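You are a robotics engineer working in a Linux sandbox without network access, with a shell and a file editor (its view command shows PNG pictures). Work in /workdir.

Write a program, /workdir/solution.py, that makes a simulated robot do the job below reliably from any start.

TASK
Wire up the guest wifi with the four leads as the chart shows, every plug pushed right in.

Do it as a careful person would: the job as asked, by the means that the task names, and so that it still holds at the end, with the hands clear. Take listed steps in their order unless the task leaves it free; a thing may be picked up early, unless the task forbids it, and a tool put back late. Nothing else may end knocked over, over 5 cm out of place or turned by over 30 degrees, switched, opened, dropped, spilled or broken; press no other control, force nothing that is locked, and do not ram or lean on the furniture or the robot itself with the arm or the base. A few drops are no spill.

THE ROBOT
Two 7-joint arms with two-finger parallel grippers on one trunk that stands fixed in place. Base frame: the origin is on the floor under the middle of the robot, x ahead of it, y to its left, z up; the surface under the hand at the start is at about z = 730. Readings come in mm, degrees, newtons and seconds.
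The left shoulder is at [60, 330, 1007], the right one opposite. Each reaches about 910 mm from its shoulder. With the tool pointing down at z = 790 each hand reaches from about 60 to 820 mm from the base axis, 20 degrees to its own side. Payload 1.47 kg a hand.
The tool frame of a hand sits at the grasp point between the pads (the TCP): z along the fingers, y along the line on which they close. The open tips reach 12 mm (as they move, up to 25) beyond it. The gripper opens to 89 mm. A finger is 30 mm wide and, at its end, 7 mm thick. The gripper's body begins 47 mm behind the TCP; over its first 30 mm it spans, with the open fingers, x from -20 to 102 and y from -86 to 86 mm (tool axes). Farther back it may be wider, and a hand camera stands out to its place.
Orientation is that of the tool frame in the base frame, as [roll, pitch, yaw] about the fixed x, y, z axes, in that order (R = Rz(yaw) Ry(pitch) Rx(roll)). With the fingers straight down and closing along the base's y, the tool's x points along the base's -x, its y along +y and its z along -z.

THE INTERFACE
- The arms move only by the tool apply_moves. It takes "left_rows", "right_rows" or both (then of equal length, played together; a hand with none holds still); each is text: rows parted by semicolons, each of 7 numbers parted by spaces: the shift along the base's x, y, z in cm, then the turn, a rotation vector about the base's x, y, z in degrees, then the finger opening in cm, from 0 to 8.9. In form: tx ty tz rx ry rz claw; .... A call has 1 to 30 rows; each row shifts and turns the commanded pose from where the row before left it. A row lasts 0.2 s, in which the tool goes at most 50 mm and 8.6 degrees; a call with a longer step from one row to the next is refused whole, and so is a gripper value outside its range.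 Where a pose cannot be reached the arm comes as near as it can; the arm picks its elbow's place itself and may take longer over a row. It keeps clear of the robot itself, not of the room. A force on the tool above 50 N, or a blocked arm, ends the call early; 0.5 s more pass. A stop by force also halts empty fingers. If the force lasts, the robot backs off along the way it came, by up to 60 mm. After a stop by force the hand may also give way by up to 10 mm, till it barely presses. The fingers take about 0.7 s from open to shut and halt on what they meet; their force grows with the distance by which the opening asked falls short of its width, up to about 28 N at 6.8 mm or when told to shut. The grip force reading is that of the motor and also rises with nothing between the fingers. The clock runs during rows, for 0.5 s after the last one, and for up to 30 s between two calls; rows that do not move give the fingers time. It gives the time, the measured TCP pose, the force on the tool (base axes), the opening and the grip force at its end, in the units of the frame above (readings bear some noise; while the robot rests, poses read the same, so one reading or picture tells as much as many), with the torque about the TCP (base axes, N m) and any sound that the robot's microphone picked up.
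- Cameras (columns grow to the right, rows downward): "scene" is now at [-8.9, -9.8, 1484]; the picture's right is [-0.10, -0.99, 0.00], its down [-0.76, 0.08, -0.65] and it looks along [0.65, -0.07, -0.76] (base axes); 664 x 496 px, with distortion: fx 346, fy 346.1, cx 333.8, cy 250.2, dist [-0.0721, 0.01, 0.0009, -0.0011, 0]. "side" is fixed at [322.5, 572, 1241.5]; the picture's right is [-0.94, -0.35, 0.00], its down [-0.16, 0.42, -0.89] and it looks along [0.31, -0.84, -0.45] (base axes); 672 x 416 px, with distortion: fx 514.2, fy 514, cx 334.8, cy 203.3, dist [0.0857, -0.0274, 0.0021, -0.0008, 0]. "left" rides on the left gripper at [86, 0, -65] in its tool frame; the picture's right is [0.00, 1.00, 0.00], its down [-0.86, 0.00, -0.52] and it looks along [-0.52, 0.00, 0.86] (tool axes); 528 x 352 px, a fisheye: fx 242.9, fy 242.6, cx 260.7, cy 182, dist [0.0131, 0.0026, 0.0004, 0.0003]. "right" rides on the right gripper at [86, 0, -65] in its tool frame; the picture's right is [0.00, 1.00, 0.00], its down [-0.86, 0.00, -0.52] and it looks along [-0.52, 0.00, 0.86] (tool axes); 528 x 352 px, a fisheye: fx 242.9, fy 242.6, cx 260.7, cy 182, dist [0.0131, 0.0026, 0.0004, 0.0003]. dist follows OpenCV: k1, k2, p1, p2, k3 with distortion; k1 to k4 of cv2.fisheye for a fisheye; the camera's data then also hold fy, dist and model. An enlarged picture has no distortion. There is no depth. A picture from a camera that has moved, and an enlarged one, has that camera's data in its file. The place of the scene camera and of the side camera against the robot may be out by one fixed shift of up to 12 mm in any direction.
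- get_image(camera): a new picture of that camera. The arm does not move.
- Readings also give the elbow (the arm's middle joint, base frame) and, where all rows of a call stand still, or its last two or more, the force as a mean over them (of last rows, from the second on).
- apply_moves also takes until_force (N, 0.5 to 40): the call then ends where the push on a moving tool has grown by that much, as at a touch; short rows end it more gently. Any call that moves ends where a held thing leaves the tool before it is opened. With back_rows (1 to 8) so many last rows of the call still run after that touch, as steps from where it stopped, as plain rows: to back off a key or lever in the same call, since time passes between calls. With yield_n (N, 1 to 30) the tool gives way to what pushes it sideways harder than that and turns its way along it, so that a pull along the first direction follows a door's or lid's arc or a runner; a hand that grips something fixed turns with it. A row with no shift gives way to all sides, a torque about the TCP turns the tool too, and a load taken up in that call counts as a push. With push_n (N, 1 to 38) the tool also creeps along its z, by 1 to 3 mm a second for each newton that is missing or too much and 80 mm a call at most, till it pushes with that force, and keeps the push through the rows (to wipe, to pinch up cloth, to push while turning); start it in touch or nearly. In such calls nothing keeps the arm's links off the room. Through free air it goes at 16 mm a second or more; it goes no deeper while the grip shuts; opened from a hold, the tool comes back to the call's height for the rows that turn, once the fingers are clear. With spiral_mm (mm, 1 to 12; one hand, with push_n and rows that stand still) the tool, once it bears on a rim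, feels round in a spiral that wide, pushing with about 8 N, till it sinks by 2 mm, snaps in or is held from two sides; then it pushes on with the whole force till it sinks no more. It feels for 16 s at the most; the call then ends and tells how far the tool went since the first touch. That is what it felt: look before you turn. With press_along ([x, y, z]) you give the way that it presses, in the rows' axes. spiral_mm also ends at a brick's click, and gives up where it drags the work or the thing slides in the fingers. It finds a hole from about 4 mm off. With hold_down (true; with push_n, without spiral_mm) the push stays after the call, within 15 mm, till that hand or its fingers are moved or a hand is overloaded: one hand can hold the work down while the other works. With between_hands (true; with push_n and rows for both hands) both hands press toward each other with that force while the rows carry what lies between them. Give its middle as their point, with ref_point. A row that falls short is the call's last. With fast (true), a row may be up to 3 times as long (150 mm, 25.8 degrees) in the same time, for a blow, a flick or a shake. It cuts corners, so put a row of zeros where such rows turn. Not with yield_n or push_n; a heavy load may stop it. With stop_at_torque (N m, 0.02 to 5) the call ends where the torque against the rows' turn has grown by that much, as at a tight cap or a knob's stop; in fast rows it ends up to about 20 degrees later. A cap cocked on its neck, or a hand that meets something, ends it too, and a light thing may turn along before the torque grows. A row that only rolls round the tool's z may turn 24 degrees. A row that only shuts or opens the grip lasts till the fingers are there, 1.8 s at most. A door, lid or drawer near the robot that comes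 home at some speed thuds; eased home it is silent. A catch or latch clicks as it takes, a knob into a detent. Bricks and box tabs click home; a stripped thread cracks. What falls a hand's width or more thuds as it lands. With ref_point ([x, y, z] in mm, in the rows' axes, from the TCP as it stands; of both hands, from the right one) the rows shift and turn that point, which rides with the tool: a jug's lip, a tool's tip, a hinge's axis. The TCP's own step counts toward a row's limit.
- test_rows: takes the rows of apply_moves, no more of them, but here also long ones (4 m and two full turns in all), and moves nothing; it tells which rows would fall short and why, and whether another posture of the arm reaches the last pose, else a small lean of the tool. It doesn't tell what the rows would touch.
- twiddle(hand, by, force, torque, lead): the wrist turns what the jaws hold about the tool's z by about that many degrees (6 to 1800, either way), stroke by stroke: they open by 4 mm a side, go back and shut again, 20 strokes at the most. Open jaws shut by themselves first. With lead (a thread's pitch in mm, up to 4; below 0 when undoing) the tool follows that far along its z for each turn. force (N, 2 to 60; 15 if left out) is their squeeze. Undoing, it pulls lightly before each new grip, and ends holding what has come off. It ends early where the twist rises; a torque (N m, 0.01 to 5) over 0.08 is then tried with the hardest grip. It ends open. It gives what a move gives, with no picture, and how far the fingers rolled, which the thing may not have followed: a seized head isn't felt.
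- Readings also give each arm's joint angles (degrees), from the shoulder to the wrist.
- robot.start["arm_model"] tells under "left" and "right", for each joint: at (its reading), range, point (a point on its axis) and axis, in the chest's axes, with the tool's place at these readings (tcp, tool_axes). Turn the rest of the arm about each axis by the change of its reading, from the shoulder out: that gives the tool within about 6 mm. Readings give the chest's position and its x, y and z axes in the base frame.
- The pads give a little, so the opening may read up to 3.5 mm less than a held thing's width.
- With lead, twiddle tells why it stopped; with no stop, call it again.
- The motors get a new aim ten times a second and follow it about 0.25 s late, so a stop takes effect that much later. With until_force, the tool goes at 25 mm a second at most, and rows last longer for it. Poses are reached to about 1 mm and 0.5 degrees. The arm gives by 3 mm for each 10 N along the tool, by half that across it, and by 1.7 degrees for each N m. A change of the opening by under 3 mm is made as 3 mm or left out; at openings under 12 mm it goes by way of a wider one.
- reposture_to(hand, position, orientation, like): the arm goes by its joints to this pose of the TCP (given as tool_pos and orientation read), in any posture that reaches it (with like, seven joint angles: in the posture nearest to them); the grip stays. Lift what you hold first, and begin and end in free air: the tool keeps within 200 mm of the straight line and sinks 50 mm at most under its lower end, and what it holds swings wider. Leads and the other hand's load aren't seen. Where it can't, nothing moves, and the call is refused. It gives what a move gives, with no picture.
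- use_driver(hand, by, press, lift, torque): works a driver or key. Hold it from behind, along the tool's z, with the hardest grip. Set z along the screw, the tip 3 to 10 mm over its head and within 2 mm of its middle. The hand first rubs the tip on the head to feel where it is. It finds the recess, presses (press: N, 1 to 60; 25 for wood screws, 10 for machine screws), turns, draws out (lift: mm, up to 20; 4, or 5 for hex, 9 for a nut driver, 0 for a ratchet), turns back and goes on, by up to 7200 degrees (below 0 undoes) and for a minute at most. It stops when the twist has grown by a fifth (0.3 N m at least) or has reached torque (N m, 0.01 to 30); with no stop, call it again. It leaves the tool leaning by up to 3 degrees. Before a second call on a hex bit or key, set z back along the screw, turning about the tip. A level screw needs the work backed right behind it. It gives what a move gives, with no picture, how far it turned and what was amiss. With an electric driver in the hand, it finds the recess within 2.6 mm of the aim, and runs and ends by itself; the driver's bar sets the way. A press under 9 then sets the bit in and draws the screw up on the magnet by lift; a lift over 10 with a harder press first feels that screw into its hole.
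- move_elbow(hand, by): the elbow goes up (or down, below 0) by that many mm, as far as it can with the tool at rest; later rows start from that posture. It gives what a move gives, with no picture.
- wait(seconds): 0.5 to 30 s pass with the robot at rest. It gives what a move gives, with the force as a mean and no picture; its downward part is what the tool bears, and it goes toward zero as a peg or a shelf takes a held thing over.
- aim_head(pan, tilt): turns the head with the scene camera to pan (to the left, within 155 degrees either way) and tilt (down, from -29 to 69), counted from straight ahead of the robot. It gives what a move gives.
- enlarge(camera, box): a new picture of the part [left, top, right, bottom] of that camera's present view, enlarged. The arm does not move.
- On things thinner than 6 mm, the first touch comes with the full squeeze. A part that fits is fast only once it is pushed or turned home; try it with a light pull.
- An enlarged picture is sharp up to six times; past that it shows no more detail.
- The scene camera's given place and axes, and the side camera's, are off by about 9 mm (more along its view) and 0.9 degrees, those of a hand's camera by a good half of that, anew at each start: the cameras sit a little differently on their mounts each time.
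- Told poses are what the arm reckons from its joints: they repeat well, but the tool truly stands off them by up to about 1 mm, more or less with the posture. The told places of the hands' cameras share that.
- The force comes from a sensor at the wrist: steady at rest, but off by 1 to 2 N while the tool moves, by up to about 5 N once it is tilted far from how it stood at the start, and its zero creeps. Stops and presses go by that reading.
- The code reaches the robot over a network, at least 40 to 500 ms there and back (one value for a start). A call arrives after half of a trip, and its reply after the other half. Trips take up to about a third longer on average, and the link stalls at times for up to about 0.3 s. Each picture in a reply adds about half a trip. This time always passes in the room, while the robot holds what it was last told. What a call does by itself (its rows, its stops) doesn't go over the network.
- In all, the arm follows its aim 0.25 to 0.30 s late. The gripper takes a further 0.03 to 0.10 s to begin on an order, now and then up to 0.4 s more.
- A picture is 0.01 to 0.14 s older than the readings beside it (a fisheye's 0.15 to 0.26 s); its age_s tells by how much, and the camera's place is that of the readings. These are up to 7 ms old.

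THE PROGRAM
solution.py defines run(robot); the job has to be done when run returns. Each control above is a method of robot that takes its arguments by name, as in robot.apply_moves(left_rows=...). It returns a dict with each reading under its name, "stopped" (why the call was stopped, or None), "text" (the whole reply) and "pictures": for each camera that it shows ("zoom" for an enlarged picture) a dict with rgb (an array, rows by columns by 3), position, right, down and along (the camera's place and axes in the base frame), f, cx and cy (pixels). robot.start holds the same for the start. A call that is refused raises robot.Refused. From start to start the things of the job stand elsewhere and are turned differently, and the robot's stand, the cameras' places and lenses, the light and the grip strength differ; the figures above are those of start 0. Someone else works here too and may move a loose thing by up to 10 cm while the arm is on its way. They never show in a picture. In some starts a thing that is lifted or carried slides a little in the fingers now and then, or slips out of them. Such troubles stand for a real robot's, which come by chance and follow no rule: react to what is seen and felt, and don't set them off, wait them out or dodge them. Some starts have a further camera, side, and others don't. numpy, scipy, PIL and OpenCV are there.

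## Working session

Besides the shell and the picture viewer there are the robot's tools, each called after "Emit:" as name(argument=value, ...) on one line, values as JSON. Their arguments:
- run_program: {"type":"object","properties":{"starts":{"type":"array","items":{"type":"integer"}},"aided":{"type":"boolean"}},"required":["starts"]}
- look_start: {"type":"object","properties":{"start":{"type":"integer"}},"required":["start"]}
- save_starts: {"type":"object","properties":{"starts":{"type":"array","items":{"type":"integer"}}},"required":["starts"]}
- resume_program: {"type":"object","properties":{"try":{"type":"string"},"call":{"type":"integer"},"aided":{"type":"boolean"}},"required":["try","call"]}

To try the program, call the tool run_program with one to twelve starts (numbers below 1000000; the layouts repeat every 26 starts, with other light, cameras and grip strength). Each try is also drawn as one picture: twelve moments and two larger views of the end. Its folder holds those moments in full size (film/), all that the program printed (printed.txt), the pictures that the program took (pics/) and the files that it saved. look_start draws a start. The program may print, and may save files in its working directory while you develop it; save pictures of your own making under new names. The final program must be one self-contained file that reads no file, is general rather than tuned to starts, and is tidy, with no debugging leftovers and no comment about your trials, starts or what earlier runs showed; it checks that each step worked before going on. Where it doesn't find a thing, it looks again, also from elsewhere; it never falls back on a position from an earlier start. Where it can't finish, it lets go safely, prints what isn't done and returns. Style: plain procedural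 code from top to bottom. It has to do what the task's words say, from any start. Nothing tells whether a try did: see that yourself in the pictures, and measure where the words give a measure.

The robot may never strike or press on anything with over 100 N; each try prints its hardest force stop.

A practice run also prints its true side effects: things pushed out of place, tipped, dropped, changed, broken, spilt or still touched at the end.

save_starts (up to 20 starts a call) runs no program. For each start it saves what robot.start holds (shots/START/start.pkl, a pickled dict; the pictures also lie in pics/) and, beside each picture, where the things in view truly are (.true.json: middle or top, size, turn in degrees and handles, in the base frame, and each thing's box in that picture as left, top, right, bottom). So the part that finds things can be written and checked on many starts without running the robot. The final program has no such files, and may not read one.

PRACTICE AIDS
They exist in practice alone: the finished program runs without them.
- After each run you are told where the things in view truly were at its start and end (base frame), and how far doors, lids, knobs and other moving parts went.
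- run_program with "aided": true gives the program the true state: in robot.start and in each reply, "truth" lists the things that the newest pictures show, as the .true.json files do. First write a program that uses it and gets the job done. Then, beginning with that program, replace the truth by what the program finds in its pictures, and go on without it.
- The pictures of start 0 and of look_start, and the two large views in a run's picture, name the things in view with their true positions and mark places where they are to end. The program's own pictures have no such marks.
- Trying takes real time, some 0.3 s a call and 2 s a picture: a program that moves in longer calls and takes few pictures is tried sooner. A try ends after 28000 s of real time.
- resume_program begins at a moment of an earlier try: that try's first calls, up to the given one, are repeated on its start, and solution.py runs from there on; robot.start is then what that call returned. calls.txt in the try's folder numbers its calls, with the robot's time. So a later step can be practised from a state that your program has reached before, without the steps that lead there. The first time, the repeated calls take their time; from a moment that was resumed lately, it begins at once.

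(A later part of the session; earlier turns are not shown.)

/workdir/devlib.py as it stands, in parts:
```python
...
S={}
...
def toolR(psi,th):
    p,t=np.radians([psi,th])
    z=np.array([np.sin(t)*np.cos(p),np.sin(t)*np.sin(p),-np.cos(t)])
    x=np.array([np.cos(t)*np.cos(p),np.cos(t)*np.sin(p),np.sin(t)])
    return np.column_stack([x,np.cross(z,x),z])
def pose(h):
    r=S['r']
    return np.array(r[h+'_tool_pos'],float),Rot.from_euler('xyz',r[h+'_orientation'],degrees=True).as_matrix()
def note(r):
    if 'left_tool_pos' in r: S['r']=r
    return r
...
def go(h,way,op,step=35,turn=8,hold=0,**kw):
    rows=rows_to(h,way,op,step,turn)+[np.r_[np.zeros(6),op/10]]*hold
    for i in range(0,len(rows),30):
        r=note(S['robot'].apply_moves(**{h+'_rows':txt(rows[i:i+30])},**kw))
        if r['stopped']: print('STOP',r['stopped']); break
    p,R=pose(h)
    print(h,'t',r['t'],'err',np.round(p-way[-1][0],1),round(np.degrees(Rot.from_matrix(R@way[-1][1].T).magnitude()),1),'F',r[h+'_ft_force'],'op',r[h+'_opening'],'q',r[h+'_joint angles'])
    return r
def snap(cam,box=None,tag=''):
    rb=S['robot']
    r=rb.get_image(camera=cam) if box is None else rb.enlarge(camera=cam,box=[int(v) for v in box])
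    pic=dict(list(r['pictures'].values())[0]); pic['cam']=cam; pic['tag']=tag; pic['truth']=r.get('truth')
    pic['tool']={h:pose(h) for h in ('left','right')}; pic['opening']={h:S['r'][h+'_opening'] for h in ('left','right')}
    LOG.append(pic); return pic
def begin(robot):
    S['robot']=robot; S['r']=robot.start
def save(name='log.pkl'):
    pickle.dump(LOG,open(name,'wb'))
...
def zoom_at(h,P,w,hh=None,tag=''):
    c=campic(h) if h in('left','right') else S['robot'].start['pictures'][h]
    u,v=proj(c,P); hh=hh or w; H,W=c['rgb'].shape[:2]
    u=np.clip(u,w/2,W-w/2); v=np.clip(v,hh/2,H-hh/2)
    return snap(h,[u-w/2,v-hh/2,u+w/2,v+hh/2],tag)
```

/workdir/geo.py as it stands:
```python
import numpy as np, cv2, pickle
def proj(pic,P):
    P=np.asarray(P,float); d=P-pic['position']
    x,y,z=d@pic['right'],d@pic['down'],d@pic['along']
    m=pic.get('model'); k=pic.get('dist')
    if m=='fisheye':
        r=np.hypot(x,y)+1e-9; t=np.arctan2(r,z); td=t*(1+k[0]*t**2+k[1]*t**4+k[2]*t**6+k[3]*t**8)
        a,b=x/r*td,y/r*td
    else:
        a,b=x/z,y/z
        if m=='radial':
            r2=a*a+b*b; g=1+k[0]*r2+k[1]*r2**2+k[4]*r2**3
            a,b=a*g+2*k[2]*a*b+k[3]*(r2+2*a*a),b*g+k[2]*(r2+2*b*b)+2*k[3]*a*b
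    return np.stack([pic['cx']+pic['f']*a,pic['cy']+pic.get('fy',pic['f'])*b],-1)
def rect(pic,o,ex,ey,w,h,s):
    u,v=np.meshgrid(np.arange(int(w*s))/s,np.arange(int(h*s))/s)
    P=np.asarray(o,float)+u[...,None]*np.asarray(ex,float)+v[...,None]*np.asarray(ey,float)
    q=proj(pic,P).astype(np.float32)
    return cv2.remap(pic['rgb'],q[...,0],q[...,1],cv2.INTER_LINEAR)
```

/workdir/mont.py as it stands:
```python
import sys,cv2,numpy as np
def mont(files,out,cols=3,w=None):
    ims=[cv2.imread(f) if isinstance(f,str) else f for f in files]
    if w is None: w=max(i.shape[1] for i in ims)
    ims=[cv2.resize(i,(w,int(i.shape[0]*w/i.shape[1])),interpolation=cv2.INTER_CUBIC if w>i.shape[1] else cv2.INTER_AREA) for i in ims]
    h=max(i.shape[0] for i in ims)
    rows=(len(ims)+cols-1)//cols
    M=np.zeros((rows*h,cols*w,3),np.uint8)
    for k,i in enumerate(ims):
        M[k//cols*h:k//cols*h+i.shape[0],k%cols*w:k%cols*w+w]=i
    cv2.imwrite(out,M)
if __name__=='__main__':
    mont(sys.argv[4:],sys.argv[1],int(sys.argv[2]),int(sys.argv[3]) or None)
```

Emit:
run_program(starts=[0])

```text
start 0: the program ran to its end; ended at 70 s after 49 calls; force stops 0; side effects: none; picture: runs/006_start0/film.png
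truly, at the start (base frame, mm): blue lead middle [458.0, -95.0, 733.0]; blue network plug middle [423.0, 53.0, 737.0], turned 20.0 degrees; blue network plug middle [460.0, -247.0, 737.0], turned 176.0 degrees; black lead middle [568.0, -149.0, 733.0]; black round plug middle [547.0, -4.0, 737.0], turned 3.0 degrees; black round plug middle [582.0, -295.0, 737.0], turned -179.0 degrees; white lead middle [649.0, -83.0, 735.0]; white usb plug middle [608.0, 58.0, 737.0], turned 14.0 degrees; white small usb plug middle [675.0, -225.0, 737.0], turned -176.0 degrees; yellow lead middle [631.0, -108.0, 733.0]; yellow network plug middle [657.0, 121.0, 737.0], turned 9.0 degrees; yellow network plug middle [588.0, -336.0, 737.0], turned 172.0 degrees; short pale slat middle [640.0, 261.0, 740.0], turned -1.0 degrees; short red slat middle [650.0, 307.0, 740.0], turned 0.0 degrees; short pale slat middle [645.0, 353.0, 740.0], turned 1.0 degrees
truly, at the end (base frame, mm): blue lead middle [458.0, -95.0, 733.0]; blue network plug middle [423.0, 53.0, 737.0], turned 20.0 degrees; blue network plug middle [460.0, -247.0, 737.0], turned 176.0 degrees; black lead middle [568.0, -149.0, 733.0]; black round plug middle [547.0, -4.0, 737.0], turned 3.0 degrees; black round plug middle [582.0, -295.0, 737.0], turned -179.0 degrees; white lead middle [649.0, -83.0, 735.0]; white usb plug middle [608.0, 58.0, 737.0], turned 14.0 degrees; white small usb plug middle [675.0, -225.0, 737.0], turned -176.0 degrees; yellow lead middle [631.0, -108.0, 733.0]; yellow network plug middle [657.0, 121.0, 737.0], turned 9.0 degrees; yellow network plug middle [588.0, -336.0, 737.0], turned 172.0 degrees; short pale slat middle [640.0, 261.0, 740.0], turned -1.0 degrees; short red slat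 middle [650.0, 307.0, 740.0], turned 0.0 degrees; short pale slat middle [645.0, 353.0, 740.0], turned 1.0 degrees; short red slat middle [528.0, 470.0, 740.0], turned -90.0 degrees
0.1, 0.2] op 88.7 q [-79.0, -74.1, 114.1, 120.1, 15.0, 4.6, 74.6]
[52.2, 38.0, 1066.1]
left t 25.5 err [ 0.5 -0.2 -1. ] 0.1 F [-0.2, 0.1, 0.0] op 88.7 q [-89.9, -72.9, 120.0, 118.0, 8.6, -20.2, 67.1]
[104.8, 42.0, 1067.8]
left t 27.9 err [-0.2 -0.1  0.3] 0.2 F [-0.6, -0.1, 0.1] op 88.7 q [-99.7, -41.9, 132.7, 122.8, -7.2, -3.0, 56.5]
[136.1, 117.1, 1201.1]
left t 30.2 err [-0.4  0.5  0.4] 0.2 F [-0.1, -0.2, 0.4] op 88.7 q [-106.9, -58.4, 128.4, 131.2, -8.6, -52.0, 50.5]
[176.9, 86.9, 1133.1]
left t 33.0 err [ 0.4 -0.6 -0.4] 0.2 F [-0.1, -0.2, 0.3] op 88.7 q [-77.5, -83.6, 110.3, 102.8, 26.7, 21.1, 70.5]
[43.9, 33.0, 1022.0]
left t 36.5 err [-1.2  0.3 -0.5] 0.3 F [-0.4, -0.3, 0.1] op 88.7 q [-30.4, -22.8, 35.7, 147.8, 23.5, 27.8, -12.7]
right t 39.8 err [-0.3  0.   0.1] 0.3 F [0.3, 1.1, 0.6] op 88.7 q [18.3, 35.8, 15.6, 114.9, -131.3, 44.0, 147.6]
[257.1, -250.0, 1214.9]
right t 42.4 err [ 0.3 -0.4  0.1] 0.2 F [0.1, 0.6, 0.6] op 88.7 q [14.0, 27.8, 16.6, 118.0, -96.4, 24.5, 114.9]
[232.0, -271.8, 1243.1]
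right t 44.7 err [ 0.3 -0.1  0.1] 0.5 F [-0.1, 0.9, 0.3] op 88.7 q [31.1, 40.0, 16.5, 105.0, -96.5, 59.1, 136.0]
[247.0, -200.1, 1198.9]
right t 47.2 err [-1.1 -0.2  0.2] 0.4 F [0.6, 1.0, 0.9] op 88.7 q [5.6, 26.7, 17.6, 125.5, -170.3, 32.1, 165.5]
[234.0, -297.0, 1246.0]
right t 49.4 err [0.6 0.3 0.2] 0.2 F [0.1, 1.1, 0.3] op 88.7 q [3.4, 29.3, 16.4, 125.2, -149.3, 40.6, 157.1]
[246.0, -304.1, 1238.1]
right t 51.8 err [ 0.  -0.4 -0.4] 0.3 F [-0.1, 0.8, 0.4] op 88.7 q [4.9, 21.5, 10.1, 125.5, -117.7, 13.8, 127.0]
[213.9, -308.0, 1261.1]
right t 54.1 err [-0.2  0.6  0.2] 0.3 F [0.3, 0.9, 0.4] op 88.7 q [19.0, 29.8, 15.7, 121.9, -109.0, 52.5, 144.8]
[234.3, -255.0, 1235.9]
right t 57.2 err [-0.3 -0.9  0.5] 0.3 F [0.5, 1.0, 0.7] op 88.7 q [-60.8, 51.5, 63.7, 130.8, -173.9, 28.9, 123.1]
[220.1, -519.9, 1171.1]
right t 59.4 err [-0.4 -0.4 -0.2] 0.2 F [0.6, 1.0, 0.3] op 88.7 q [-61.8, 51.7, 60.7, 131.9, -166.5, 44.9, 126.4]
[216.9, -525.1, 1169.0]
right t 61.8 err [0.7 0.2 0.1] 0.3 F [0.3, 0.8, 0.3] op 88.7 q [-59.7, 33.9, 57.9, 131.9, -127.0, 21.9, 105.4]
[191.8, -469.0, 1235.0]
right t 64.1 err [-0.1  0.9  0.1] 0.1 F [0.6, 1.1, 0.5] op 88.7 q [-42.2, 41.5, 60.8, 136.0, -134.5, 66.2, 135.2]
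[248.9, -439.0, 1210.0]
right t 66.7 err [ 0.3 -0.2 -0.4] 0.2 F [0.3, 1.0, 0.8] op 88.7 q [-82.7, 66.5, 66.9, 124.9, -175.0, 13.1, 100.8]
[142.9, -599.0, 1104.9]
right t 70.3 err [ 0.1 -0.5  0.3] 0.1 F [0.0, 0.4, 0.2] op 88.7 q [-107.8, 42.8, 117.0, 143.4, -61.4, 47.4, 47.9]
```

```bash
cd /workdir; python3 - <<'E'
from geo import *
from mont import mont
L=pickle.load(open('runs/006_start0/log.pkl','rb'))
mont([p['rgb'][...,::-1] for p in L if p['tag']=='det']+[p['rgb'][...,::-1] for p in L if p['tag']=='cal'][:4],'v/a.png',3)
print([ (p['rgb'].shape,p['f']) for p in L[:3]])
E
```

```text
[((528, 528, 3), 416.1), ((528, 528, 3), 1334.0), ((528, 528, 3), 353.5)]
```

View /workdir/v/a.png

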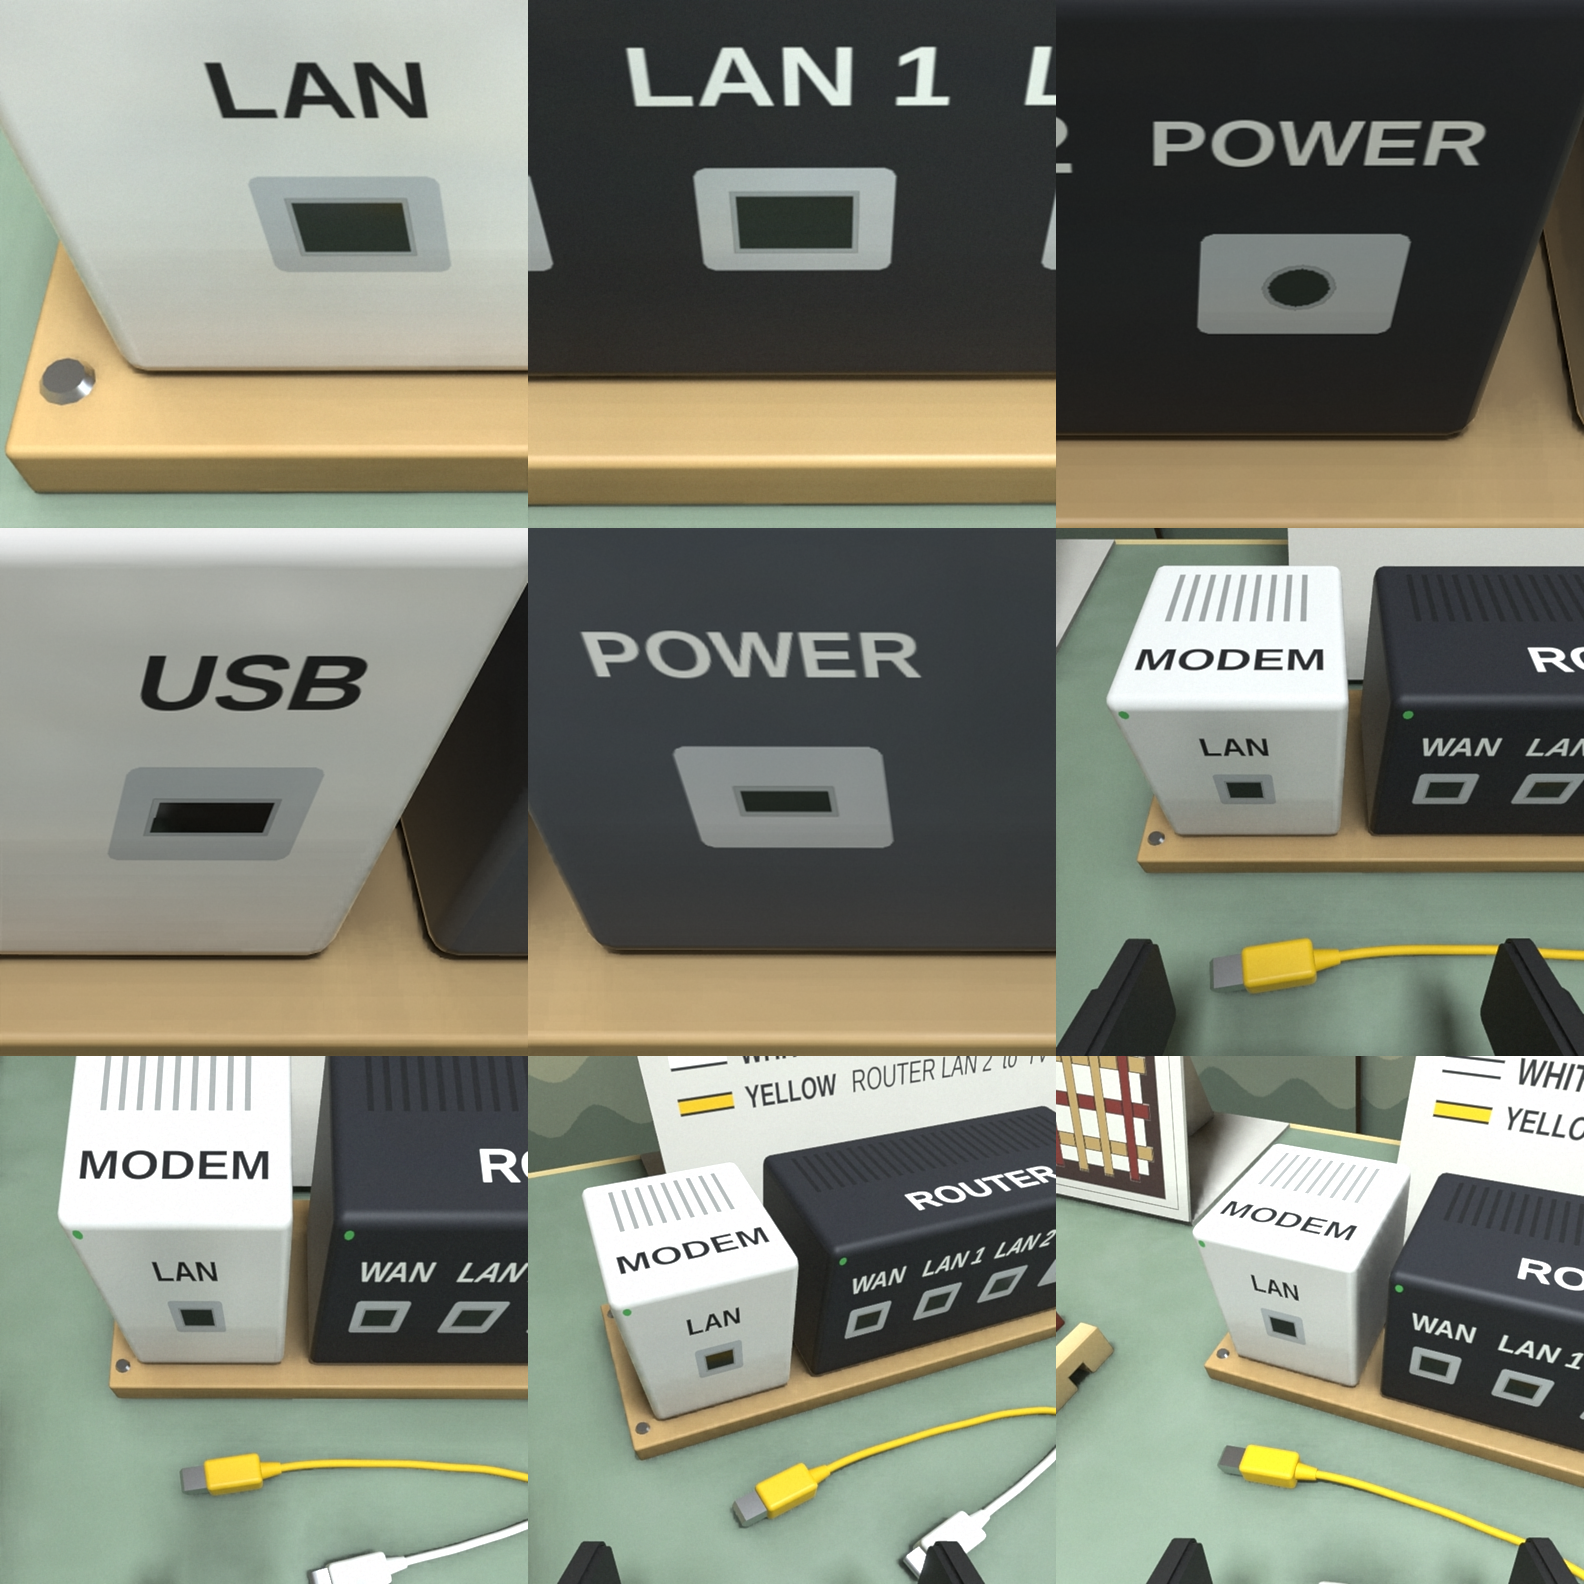

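```bash
cd /workdir; cat > ba.py <<'E'
from geo import *
from mont import mont
from scipy.optimize import least_squares
from scipy.spatial.transform import Rotation as Rot
import sys
L=[p for p in pickle.load(open('runs/006_start0/log.pkl','rb'))]
U=np.array([136,52,12,-28,-68,-131,-171,-211,-276,-320.])
kind=['n','n','n','n','r','r','r','u','s','n']; bg=[1,.15,.15,.15,.15,1,1,1,.3,.3]
hole={'n':(13,10),'r':(6.3,6.3),'u':(13,5.5),'s':(10,3.8)}
def fixed(p,c):
    t,R=p['tool'][p['cam']]; q=dict(p); D=R@Rot.from_rotvec(c[3:],degrees=True).as_matrix()@R.T
    q['position']=p['position']+R@c[:3]
    for k in('right','down','along'): q[k]=D@p[k]
    return q
def sock(b,U):
    a=np.radians(b[2]); e=np.array([-np.sin(a),np.cos(a),0]); return np.array([b[0],0,b[1]])+U[:,None]*e,e
def templ(i,s):
    u,v=np.meshgrid((np.arange(28*s)+.5)/s-14,(np.arange(23*s)+.5)/s-11.5)
    T=np.full(u.shape,bg[i],np.float32); T[(abs(u)<11)&(abs(v)<9)]=.7
    w,h=hole[kind[i]]
    T[(np.hypot(u,v)<w/2) if kind[i]=='r' else (abs(u)<w/2)&(abs(v)<h/2)]=.1
    return cv2.GaussianBlur(T,(0,0),.3*s)
def edge(prof,x,at,win):
    g=np.abs(np.gradient(cv2.GaussianBlur(prof[None],(0,0),1.5)[0])); m=np.where(abs(x-at)<win)[0]; k=m[np.argmax(g[m])]
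    return x[k]+(x[1]-x[0])*.5*(g[k-1]-g[k+1])/(g[k-1]-2*g[k]+g[k+1])
cal={'left':np.zeros(6),'right':np.zeros(6)}; b=np.array([710,775,0.])
for it in range(4):
    obs=[];dims=[]
    P,e=sock(b,U); ez=np.array([0,0,1.])
    for j,p in enumerate(L):
        q=fixed(p,cal[p['cam']]); M=12 if it==0 else 3; s=8
        for i in range(10):
            cs=proj(q,[P[i]+e*a+ez*c for a in(-13,13) for c in(-11,11)])
            if cs.min()<0 or cs.max()>527: continue
            im=rect(q,P[i]+e*(14+M)+ez*(11.5+M)-(e+ez)*.5/s,-e,-ez,28+2*M,23+2*M,s).astype(np.float32).mean(2)
            c=cv2.matchTemplate(im,templ(i,s),cv2.TM_CCOEFF_NORMED); _,sc,_,(x,y)=cv2.minMaxLoc(c)
            if sc<.8: continue
            C=P[i]-e*(x/s-M)-ez*(y/s-M); s2=10
            im=rect(q,C+e*15+ez*15,-e,-ez,30.1,30.1,s2).astype(np.float32).mean(2); X=np.arange(im.shape[0])/s2-15
            ph=im[abs(X)<6].mean(0); pv=im[:,abs(X)<8].mean(1)
            l,r,t,bt=edge(ph,X,-11,1.2),edge(ph,X,11,1.2),edge(pv,X,-9,1.2),edge(pv,X,9,1.2)
            ph=im[abs(X)<.8].mean(0); pv=im[:,abs(X)<.8].mean(1); w,h=hole[kind[i]]
            hl,hr,ht,hb=edge(ph,X,-w/2,1),edge(ph,X,w/2,1),edge(pv,X,-h/2,1),edge(pv,X,h/2,1)
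            C2=C-e*(l+r)/2-ez*(t+bt)/2
            obs.append((j,i,proj(q,C2))); dims.append((i,r-l,bt-t,hr-hl,hb-ht,(hl+hr-l-r)/2,(ht+hb-t-bt)/2,sc))
    def res(x):
        c={'left':x[:6],'right':x[6:12]}; P,e=sock(x[12:15],x[15:25]); o=[]
        Q=[fixed(p,c[p['cam']]) for p in L]
        for j,i,uv in obs:
            o.append((proj(Q[j],P[i])-uv)*np.linalg.norm(P[i]-Q[j]['position'])/Q[j]['f'])
        return np.r_[np.ravel(o),x[:12]*np.tile([.02]*3+[.2]*3,2)]
    r=least_squares(res,np.r_[cal['left'],cal['right'],b,U],loss='soft_l1',f_scale=.5); x=r.x
    cal={'left':x[:6],'right':x[6:12]}; b=x[12:15]; U=x[15:25]
    print(len(obs),'rms',np.sqrt(np.mean(r.fun[:-12]**2)),np.round(x[:15],2),np.round(U,2),np.round(np.diff(U),2))
dims=np.array(dims)
for i in range(10): print(i,np.round(np.median(dims[dims[:,0]==i],0),2))
R=r.fun[:-12].reshape(-1,2)
for j in range(len(L)):
    m=[k for k,o in enumerate(obs) if o[0]==j]
    if m: print(j,L[j]['cam'],len(m),np.round(R[m].mean(0),2),np.round(R[m].std(0),2))
E
python3 ba.py
```

```text
68 rms 0.5210713570389611 [-1.3400e+00 -8.9000e-01 -6.1300e+00  1.1000e-01  8.3000e-01 -0.0000e+00
  6.6900e+00 -2.0500e+00  5.6400e+00  3.1000e-01 -1.0800e+00 -5.3000e-01
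  7.1366e+02  7.7554e+02  3.8000e-01] [ 131.3    54.7    15.01  -24.69  -64.37 -127.09 -166.02 -204.84 -272.55
 -316.6 ] [-76.61 -39.69 -39.7  -39.67 -62.72 -38.93 -38.82 -67.71 -44.06]
76 rms 0.5211412958247489 [-4.4000e-01 -5.8000e-01 -6.0300e+00  3.1000e-01  3.8000e-01  8.0000e-02
  6.5100e+00 -2.1200e+00  6.2000e+00  2.9000e-01 -1.3100e+00 -4.9000e-01
  7.1389e+02  7.7431e+02  3.0000e-01] [ 131.74   55.01   15.17  -24.59  -64.37 -127.11 -165.98 -204.92 -272.46
 -316.59] [-76.73 -39.83 -39.76 -39.78 -62.74 -38.88 -38.94 -67.55 -44.13]
76 rms 0.5213336579901671 [-4.4000e-01 -5.7000e-01 -6.0400e+00  3.1000e-01  3.8000e-01  8.0000e-02
  6.5100e+00 -2.1200e+00  6.2000e+00  2.9000e-01 -1.3100e+00 -4.9000e-01
  7.1389e+02  7.7430e+02  3.0000e-01] [ 131.74   55.     15.17  -24.59  -64.37 -127.11 -165.98 -204.92 -272.47
 -316.59] [-76.73 -39.83 -39.76 -39.78 -62.74 -38.88 -38.94 -67.55 -44.13]
76 rms 0.5212919253021031 [-4.4000e-01 -5.7000e-01 -6.0400e+00  3.1000e-01  3.8000e-01  8.0000e-02
  6.5100e+00 -2.1100e+00  6.2000e+00  2.9000e-01 -1.3100e+00 -4.9000e-01
  7.1389e+02  7.7430e+02  3.0000e-01] [ 131.74   55.     15.17  -24.59  -64.37 -127.11 -165.98 -204.92 -272.47
 -316.6 ] [-76.73 -39.83 -39.76 -39.78 -62.74 -38.88 -38.94 -67.55 -44.13]
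0 [ 0.   21.95 17.39 12.85  8.88 -0.2   0.25  0.96]
1 [ 1.   22.17 17.56 12.95  8.96 -0.15  0.3   0.96]
2 [ 2.   22.18 17.64 12.98  8.95 -0.11  0.22  0.97]
3 [ 3.000e+00  2.219e+01  1.768e+01  1.296e+01  8.980e+00 -1.000e-02
  2.300e-01  9.700e-01]
4 [ 4.   22.24 18.03  6.44  6.6  -0.03  0.24  0.98]
5 [ 5.   22.12 17.98  6.6   6.59 -0.04  0.26  0.93]
6 [ 6.   22.03 18.03  6.63  6.7  -0.13  0.26  0.94]
7 [ 7.   22.16 18.1  13.3   5.88  0.09  0.29  0.96]
8 [ 8.   22.16 18.11  9.63  3.69 -0.18  0.3   0.98]
9 [ 9.000e+00  2.211e+01  1.793e+01  1.311e+01  9.350e+00 -1.000e-02
  2.700e-01  9.700e-01]
0 left 2 [0.13 0.27] [0.11 0.14]
1 left 1 [-0.01  0.17] [0. 0.]
2 left 3 [0.28 0.34] [0.08 0.3 ]
3 left 4 [0.36 0.12] [0.08 0.04]
4 left 3 [-0.13  0.04] [0.12 0.2 ]
5 left 4 [-0.25 -0.32] [0.06 0.11]
6 left 1 [-0.42 -0.41] [0. 0.]
7 left 4 [0.17 0.17] [0.23 0.25]
8 left 5 [0.19 0.07] [0.15 0.03]
9 left 5 [-0.66 -0.47] [0.03 0.3 ]
10 right 3 [ 0.31 -0.07] [0.13 0.18]
11 right 1 [-0.31  0.08] [0. 0.]
12 right 4 [ 0.21 -0.23] [0.43 0.4 ]
13 right 5 [-0.01  0.01] [0.06 0.03]
14 right 5 [-0.05 -1.07] [0.27 0.77]
15 right 3 [-0.12 -0.22] [0.09 0.11]
16 right 1 [-0.36 -0.06] [0. 0.]
17 right 3 [-0.4 -0.7] [0.33 0.22]
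18 right 4 [-0.77 -0.44] [0.14 0.03]
19 right 4 [0.83 0.91] [0.21 0.39]
20 right 2 [0.03 1.08] [0.17 0.03]
21 right 1 [0.14 1.02] [0. 0.]
22 right 2 [0.42 0.21] [0.19 0.15]
23 right 2 [-0.13  0.6 ] [0.01 0.05]
24 right 4 [-0.01  0.98] [0.21 0.37]
```

```bash
cd /workdir; python3 - <<'E'
from geo import *
from mont import mont
from scipy.spatial.transform import Rotation as Rot
L=pickle.load(open('runs/005_start0/log.pkl','rb'))
c=np.array([6.5,-2.1,6.2,.29,-1.31,-.49])
def fixed(p,c):
    t,R=p['tool'][p['cam']]; q=dict(p); D=R@Rot.from_rotvec(c[3:],degrees=True).as_matrix()@R.T
    q['position']=p['position']+R@c[:3]
    for k in('right','down','along'): q[k]=D@p[k]
    return q
ims=[]
for j,C,yaw in ((13,[460,-247],176),(11,[588,-336],172),(11,[582,-295],-179),(4,[675,-225],-176)):
    a=np.radians(yaw+90); ex=np.array([np.cos(a),np.sin(a),0]); ey=np.cross([0,0,-1],ex)
    im=rect(fixed(L[j],c),np.r_[C,740]-35*ex-15*ey,ex,ey,70,30,12)[...,::-1].copy()
    im=(255*(im/255)**.6).astype(np.uint8)
    for k in range(0,71,5): cv2.line(im,(k*12,0),(k*12,20),(0,0,255),1); cv2.putText(im,str(k-35),(k*12,35),0,.4,(0,0,255))
    for k in range(0,31,5): cv2.line(im,(0,k*12),(20,k*12),(0,0,255),1)
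    ims.append(im)
mont(ims,'v/a.png',2)
E
```

```text
(no output)
```

View /workdir/v/a.png

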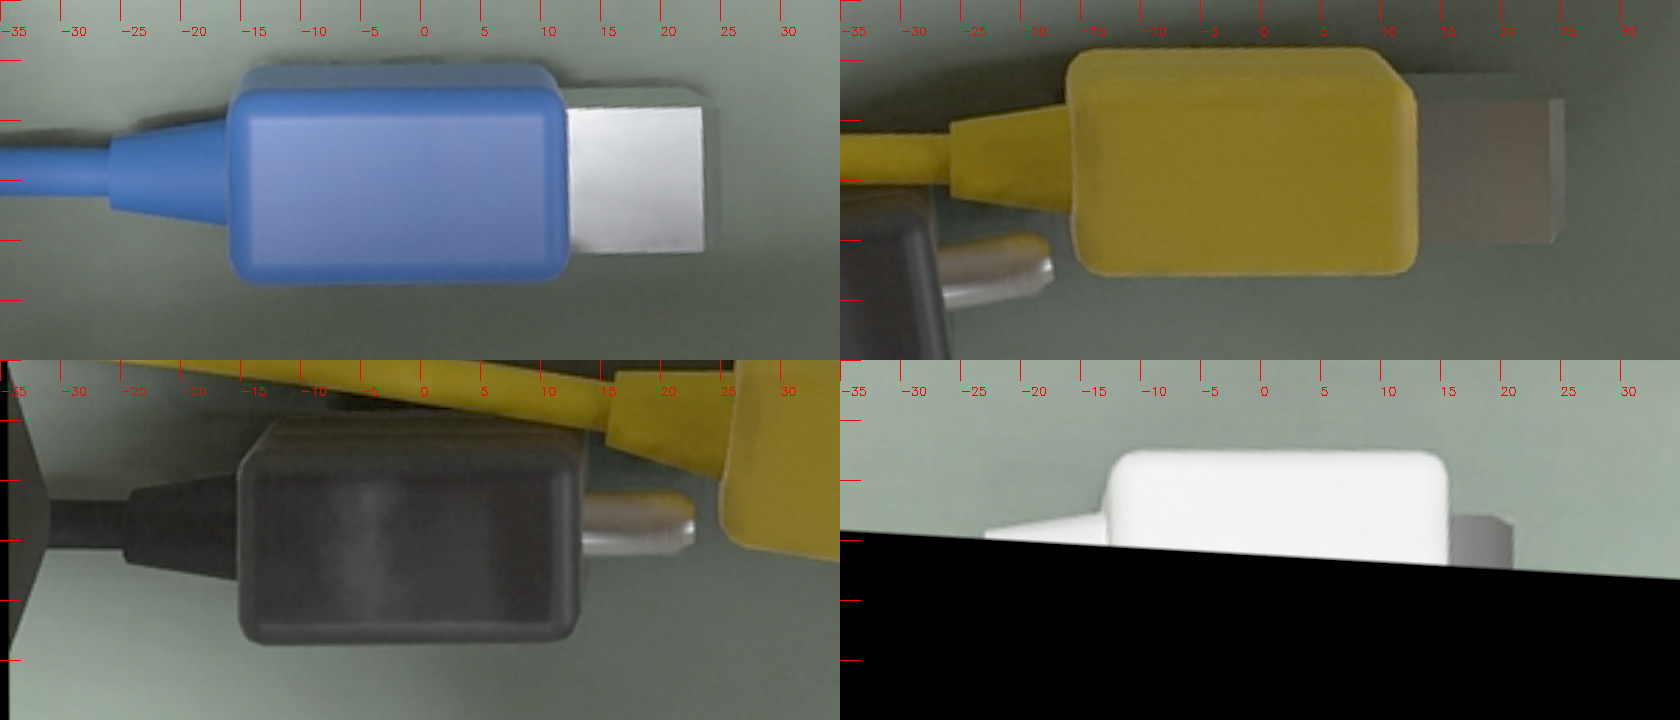

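```bash
cd /workdir; cat > e3.py <<'E'
TIP={'network':13,'round':10,'small':6,'usb':9}
UU=np.array([131.74,55.,15.17,-24.59,-64.37,-127.11,-165.98,-204.92,-272.47,-316.6])
def sock(i):
    a=np.radians(.3); return np.array([713.9,0,774.2])+UU[i]*np.array([-np.sin(a),np.cos(a),0])
def tcp(F,psi,th,up=None):
    R=toolR(psi,th); a=np.array([np.cos(np.radians(psi)),np.sin(np.radians(psi)),0])
    t=np.radians(th)
    T=np.array(F,float)-a*(3+15*np.cos(t))+[0,0,-7+1.5+15*np.sin(t)]
    return T-25*R[:,2],R
def plugs(name):
    tr=S['robot'].get_image(camera='scene')['truth']
    out=[]
    for t in tr:
        if name in t['name'] and 'plug' in t['name']:
            psi=t['yaw']+90; a=np.array([np.cos(np.radians(psi)),np.sin(np.radians(psi)),0]); Lg=t['size'][2]
            out.append((np.array(t['centre'])+a*(38-Lg/2),(psi+180)%360-180,t))
    return out
def job(h,F,psi,i,tip,th=25,off=(0,0,0)):
    p,R=tcp(F,psi,th); up=np.array([0,0,1.])
    go(h,[(p+up*120,toolR(psi/2,th)),(p+up*40,R)],30,hold=2)
    zoom_at(h,F,130)
    go(h,[(p,R)],30,step=10,hold=2)
    go(h,[(p,R)],0,hold=4)
    zoom_at(h,F,130)
    go(h,[(p+up*60,R)],0,step=15,hold=2)
    zoom_at(h,F+up*60,130)
    q,Q=tcp(sock(i)+off,.3,th); a=np.array([1,.005,0])
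    go(h,[(q-a*85+up*20,Q),(q-a*85,Q)],0,step=25,hold=2)
    snap(h); snap('side'); 
    go(h,[(q-a*(tip+4),Q)],0,step=20,hold=3)
    snap(h)
    for k in range(int((tip+12)/2)):
        r=note(S['robot'].apply_moves(**{h+'_rows':'0.2 0 0 0 0 0 0;0 0 0 0 0 0 0;0 0 0 0 0 0 0'}))
        print(k,np.round(pose(h)[0]-q,1),r[h+'_ft_force'],r[h+'_moment'],r['stopped'],[l for l in r['text'].split('\n') if 'sound' in l or 'click' in l or 'hear' in l])
        if r[h+'_ft_force'][0]<-36: break
    snap('side',[20,200,250,400])
    p,R=pose(h)
    go(h,[(p,R)],26,hold=3)
    go(h,[(p+up*50,R),(p+up*50-a*60,R)],26,hold=2)
    zoom_at(h,sock(i),130)
def run(robot):
    begin(robot)
    go('left',[([400,250,1000],toolR(270,0)),([420,250,1000],toolR(0,0)),([480,250,950],toolR(0,25))],89)
    go('right',[([400,-300,1000],toolR(90,0)),([420,-300,1000],toolR(0,0)),([400,-450,950],toolR(0,25))],89)
    F,psi,t=max(plugs('blue'),key=lambda x:x[0][1])
    job('left',F,psi,0,13)
    go('left',[([480,300,950],toolR(0,25))],89)
    print(plugs('blue')); snap('scene',[200,150,460,345])
    F,psi,t=min(plugs('blue'),key=lambda x:x[0][2])
    job('left',F,psi,1,13)
    go('left',[([480,300,950],toolR(0,25))],89)
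    print(plugs('blue')); snap('scene',[200,150,460,345])
    save()
E
cat devlib.py e3.py > solution.py
```

```text
(no output)
```

Emit:
run_program(starts=[0], aided=true)

```text
start 0: the program ran to its end; ended at 97 s after 66 calls; force stops 0; side effects: none; picture: runs/007_start0/film.png
truly, at the start (base frame, mm): blue lead middle [458.0, -95.0, 733.0]; blue network plug middle [423.0, 53.0, 737.0], turned 20.0 degrees; blue network plug middle [460.0, -247.0, 737.0], turned 176.0 degrees; black lead middle [568.0, -149.0, 733.0]; black round plug middle [547.0, -4.0, 737.0], turned 3.0 degrees; black round plug middle [582.0, -295.0, 737.0], turned -179.0 degrees; white lead middle [649.0, -83.0, 735.0]; white usb plug middle [608.0, 58.0, 737.0], turned 14.0 degrees; white small usb plug middle [675.0, -225.0, 737.0], turned -176.0 degrees; yellow lead middle [631.0, -108.0, 733.0]; yellow network plug middle [657.0, 121.0, 737.0], turned 9.0 degrees; yellow network plug middle [588.0, -336.0, 737.0], turned 172.0 degrees; short pale slat middle [640.0, 261.0, 740.0], turned -1.0 degrees; short red slat middle [650.0, 307.0, 740.0], turned 0.0 degrees; short pale slat middle [645.0, 353.0, 740.0], turned 1.0 degrees
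truly, at the end (base frame, mm): blue lead middle [617.0, 93.0, 764.0]; blue network plug middle [702.0, 132.0, 776.0], turned -90.0 degrees; blue network plug middle [700.0, 54.0, 776.0], turned -90.0 degrees; black lead middle [568.0, -149.0, 733.0]; black round plug middle [547.0, -4.0, 737.0], turned 3.0 degrees; black round plug middle [582.0, -295.0, 737.0], turned -179.0 degrees; white lead middle [649.0, -83.0, 735.0]; white usb plug middle [608.0, 58.0, 737.0], turned 14.0 degrees; white small usb plug middle [675.0, -225.0, 737.0], turned -176.0 degrees; yellow lead middle [631.0, -108.0, 733.0]; yellow network plug middle [657.0, 121.0, 737.0], turned 9.0 degrees; yellow network plug middle [588.0, -336.0, 737.0], turned 172.0 degrees; short pale slat middle [640.0, 261.0, 740.0], turned -1.0 degrees; short red slat middle [650.0, 307.0, 740.0], turned 0.0 degrees; short pale slat middle [645.0, 353.0, 740.0], turned 1.0 degrees; short red slat middle [528.0, 470.0, 740.0], turned -90.0 degrees
centre': [702.0, 131.0, 775.0], 'size': [16.0, 14.0, 51.0], 'yaw': -90.0, 'tilt': 92, 'foot_top_z': [768.0, 783.0]}), (array([481.75      , -66.82531755, 737.        ]), -120.0, {'name': 'blue network plug', 'centre': [488.0, -56.0, 737.0], 'size': [16.0, 14.0, 51.0], 'yaw': 150.0, 'tilt': 90, 'foot_top_z': [730.0, 744.0]})]
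left t 58.9 err [ 0.6  0.6 -0.8] 0.5 F [-0.1, -0.6, 0.4] op 29.5 q [-120.8, -36.4, 148.7, 102.3, 53.1, 57.6, -121.1]
left t 61.1 err [ 0.3 -0.9  0. ] 0.3 F [0.1, -0.5, 0.5] op 29.5 q [-122.1, -41.3, 150.4, 101.2, 57.1, 56.0, -124.9]
left t 62.8 err [0.2 0.1 0.2] 0.3 F [0.0, -0.3, 0.1] op 16.0 q [-122.1, -41.2, 150.3, 101.4, 57.1, 56.0, -125.0]
left t 65.0 err [-0.4  0.3 -0.1] 0.4 F [0.1, -0.4, -0.1] op 16.0 q [-120.2, -34.1, 147.7, 102.4, 51.7, 59.1, -119.7]
left t 69.7 err [ 0.3  0.8 -0.4] 0.4 F [0.2, -0.2, -0.2] op 16.0 q [-95.9, -51.5, 122.4, 111.5, 61.0, 26.6, -7.0]
left t 72.4 err [ 0.5 -0.4  0. ] 0.2 F [0.4, -0.6, -0.3] op 16.0 q [-107.5, -58.4, 124.1, 96.2, 59.4, 33.0, -5.7]
0 [-14.4  -1.1   0. ] [-0.3, -0.3, 0.0] [0.03, -0.02, 0.01] None []
1 [-12.3  -1.2  -0.2] [0.1, -0.3, 0.0] [0.03, 0.04, 0.01] None []
2 [-10.8  -0.5  -0.3] [-0.3, -0.4, 0.0] [0.04, -0.03, 0.01] None []
3 [-9.3 -0.8 -0.1] [-2.4, -0.2, 0.7] [0.04, 0.0, 0.02] None []
4 [-9.2 -0.9  0. ] [-6.1, 0.6, 1.9] [0.09, 0.1, 0.07] None []
5 [-9.  -0.9  0.2] [-11.2, 1.1, 3.7] [0.08, 0.15, 0.1] None []
6 [-8.9 -1.   0.4] [-16.9, 2.4, 6.5] [0.12, 0.21, 0.09] None []
7 [-8.8 -0.9  0.7] [-22.5, 3.5, 8.4] [0.14, 0.23, 0.1] None []
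8 [-8.6 -0.9  0.9] [-28.1, 4.8, 10.3] [0.1, 0.31, 0.1] None []
9 [-8.4 -0.9  0.9] [-33.1, 6.0, 11.9] [0.1, 0.4, 0.09] None []
10 [-0.1 -0.4  1.2] [-14.9, 0.5, 10.1] [-0.05, 0.18, -0.02] None []
11 [ 1.  -0.6  1.1] [-17.8, 1.9, 7.1] [0.15, 0.17, 0.1] None []
left t 91.2 err [0.  0.  0.1] 0.0 F [0.0, -0.4, 0.7] op 25.9 q [-110.5, -60.4, 124.1, 91.4, 58.4, 35.7, -4.5]
left t 93.0 err [ 6.   0.7 -1.5] 0.5 F [-0.2, -0.3, 0.0] op 25.9 q [-97.6, -51.6, 116.6, 104.9, 56.1, 35.2, -4.2]
left t 96.0 err [-0.9 -0.4  0.2] 0.4 F [0.1, -0.2, 0.1] op 88.4 q [-50.8, -38.9, 54.8, 148.6, 50.2, 39.1, -31.0]
[(array([714.5, 132. , 776. ]), 0.0, {'name': 'blue network plug', 'centre': [702.0, 132.0, 776.0], 'size': [16.0, 14.0, 51.0], 'yaw': -90.0, 'tilt': 91, 'foot_top_z': [768.0, 783.0]}), (array([712.5,  54. , 776. ]), 0.0, {'name': 'blue network plug', 'centre': [700.0, 54.0, 776.0], 'size': [16.0, 14.0, 51.0], 'yaw': -90.0, 'tilt': 91, 'foot_top_z': [769.0, 783.0]})]
```

```bash
cd /workdir; head -32 runs/007_start0/printed.txt | cut -c1-200; python3 - <<'E'
from geo import *
from mont import mont
L=pickle.load(open('runs/007_start0/log.pkl','rb'))
mont([p['rgb'][...,::-1] for p in L][:9]+[p['rgb'][...,::-1] for p in L][-3:],'v/a.png',4,480)
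E
```

```text
left t 6.4 err [ 0.9 -0.3  0.9] 0.3 F [-0.2, -0.4, 0.1] op 88.7 q [-4.6, -22.2, 17.3, 150.1, 2.1, 26.9, 11.1]
right t 12.9 err [ 0.6  0.4 -0.9] 0.4 F [0.0, 0.5, 0.4] op 88.7 q [14.8, -45.7, -40.4, 159.4, -31.0, 37.4, -0.7]
left t 17.1 err [ 0.4 -0.5  0.5] 0.4 F [0.0, 0.0, 0.2] op 30.1 q [-90.0, -46.0, 123.8, 103.3, 24.0, 72.6, 134.0]
left t 19.5 err [-0.   0.8 -0.1] 0.4 F [0.0, -0.5, 0.2] op 30.1 q [-91.7, -50.2, 126.4, 103.9, 27.8, 68.9, 133.0]
left t 21.2 err [-0.3 -0.1  0.3] 0.2 F [-0.4, 0.1, 0.4] op 16.0 q [-91.6, -50.2, 126.4, 103.9, 27.7, 68.8, 132.7]
left t 23.3 err [ 0.1 -0.9 -0.6] 0.2 F [-0.2, -0.3, 0.2] op 16.0 q [-88.9, -44.6, 121.8, 102.8, 23.4, 74.8, 133.6]
left t 27.7 err [ 1.   0.  -0.9] 0.5 F [-0.4, -0.1, -0.3] op 16.0 q [-131.3, -28.0, 153.5, 124.5, 5.8, 7.9, 22.6]
left t 30.3 err [-0.6 -0.1  0.6] 0.2 F [0.0, -0.6, -0.1] op 16.0 q [-141.1, -35.6, 159.6, 110.0, 6.5, 13.0, 18.9]
0 [-15.7  -0.3   0.7] [0.2, -0.6, 0.1] [0.07, 0.04, 0.02] None []
1 [-13.4   0.1   0.3] [0.0, -0.3, -0.1] [0.04, 0.0, 0.02] None []
2 [-11.7  -0.4   0.2] [-0.1, -0.4, -0.3] [0.04, -0.02, 0.02] None []
3 [-9.8 -0.3  0.1] [-0.2, -0.2, -0.2] [0.01, -0.03, 0.01] None []
4 [-7.7  0.   1. ] [-0.8, -1.4, 1.2] [0.01, -0.06, -0.04] None []
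5 [-6.4  0.1  0.9] [-3.6, -0.4, 2.9] [0.03, -0.07, 0.01] None []
6 [-4.2  0.   1. ] [-3.7, -0.5, 2.9] [0.04, -0.02, 0.01] None []
7 [-3.3  0.   0.9] [-6.0, 0.0, 3.8] [0.01, 0.01, -0.01] None []
8 [-2.8  0.1  1. ] [-8.7, 0.5, 5.1] [0.0, 0.02, 0.0] None []
9 [-1.9  0.   1.1] [-11.2, 0.2, 5.5] [-0.01, 0.04, 0.01] None []
10 [-0.2  0.   1.3] [-11.7, 0.2, 5.9] [0.0, 0.09, 0.03] None []
11 [ 2.1 -0.2  1.3] [-11.4, 0.3, 5.5] [0.0, 0.09, 0.0] None ['heard: snap']
left t 48.6 err [0.2 0.1 0. ] 0.0 F [-0.3, -0.2, 0.2] op 25.9 q [-142.0, -38.5, 159.5, 104.6, 9.6, 16.0, 15.7]
left t 50.5 err [ 4.1  0.5 -1.4] 0.5 F [0.0, -0.1, 0.4] op 25.9 q [-128.7, -26.1, 148.8, 118.1, 9.4, 16.2, 17.2]
left t 53.2 err [ 0.  -0.1  0.5] 0.1 F [0.1, -0.1, 0.0] op 88.7 q [-132.6, 30.6, 136.8, 149.6, -41.6, 34.1, 35.0]
[(array([714.5, 131. , 775. ]), 0.0, {'name': 'blue network plug', 'centre': [702.0, 131.0, 775.0], 'size': [16.0, 14.0, 51.0], 'yaw': -90.0, 'tilt': 92, 'foot_top_z': [768.0, 783.0]}), (array([481.75
left t 58.9 err [ 0.6  0.6 -0.8] 0.5 F [-0.1, -0.6, 0.4] op 29.5 q [-120.8, -36.4, 148.7, 102.3, 53.1, 57.6, -121.1]
left t 61.1 err [ 0.3 -0.9  0. ] 0.3 F [0.1, -0.5, 0.5] op 29.5 q [-122.1, -41.3, 150.4, 101.2, 57.1, 56.0, -124.9]
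left t 62.8 err [0.2 0.1 0.2] 0.3 F [0.0, -0.3, 0.1] op 16.0 q [-122.1, -41.2, 150.3, 101.4, 57.1, 56.0, -125.0]
left t 65.0 err [-0.4  0.3 -0.1] 0.4 F [0.1, -0.4, -0.1] op 16.0 q [-120.2, -34.1, 147.7, 102.4, 51.7, 59.1, -119.7]
left t 69.7 err [ 0.3  0.8 -0.4] 0.4 F [0.2, -0.2, -0.2] op 16.0 q [-95.9, -51.5, 122.4, 111.5, 61.0, 26.6, -7.0]
left t 72.4 err [ 0.5 -0.4  0. ] 0.2 F [0.4, -0.6, -0.3] op 16.0 q [-107.5, -58.4, 124.1, 96.2, 59.4, 33.0, -5.7]
0 [-14.4  -1.1   0. ] [-0.3, -0.3, 0.0] [0.03, -0.02, 0.01] None []
1 [-12.3  -1.2  -0.2] [0.1, -0.3, 0.0] [0.03, 0.04, 0.01] None []
```

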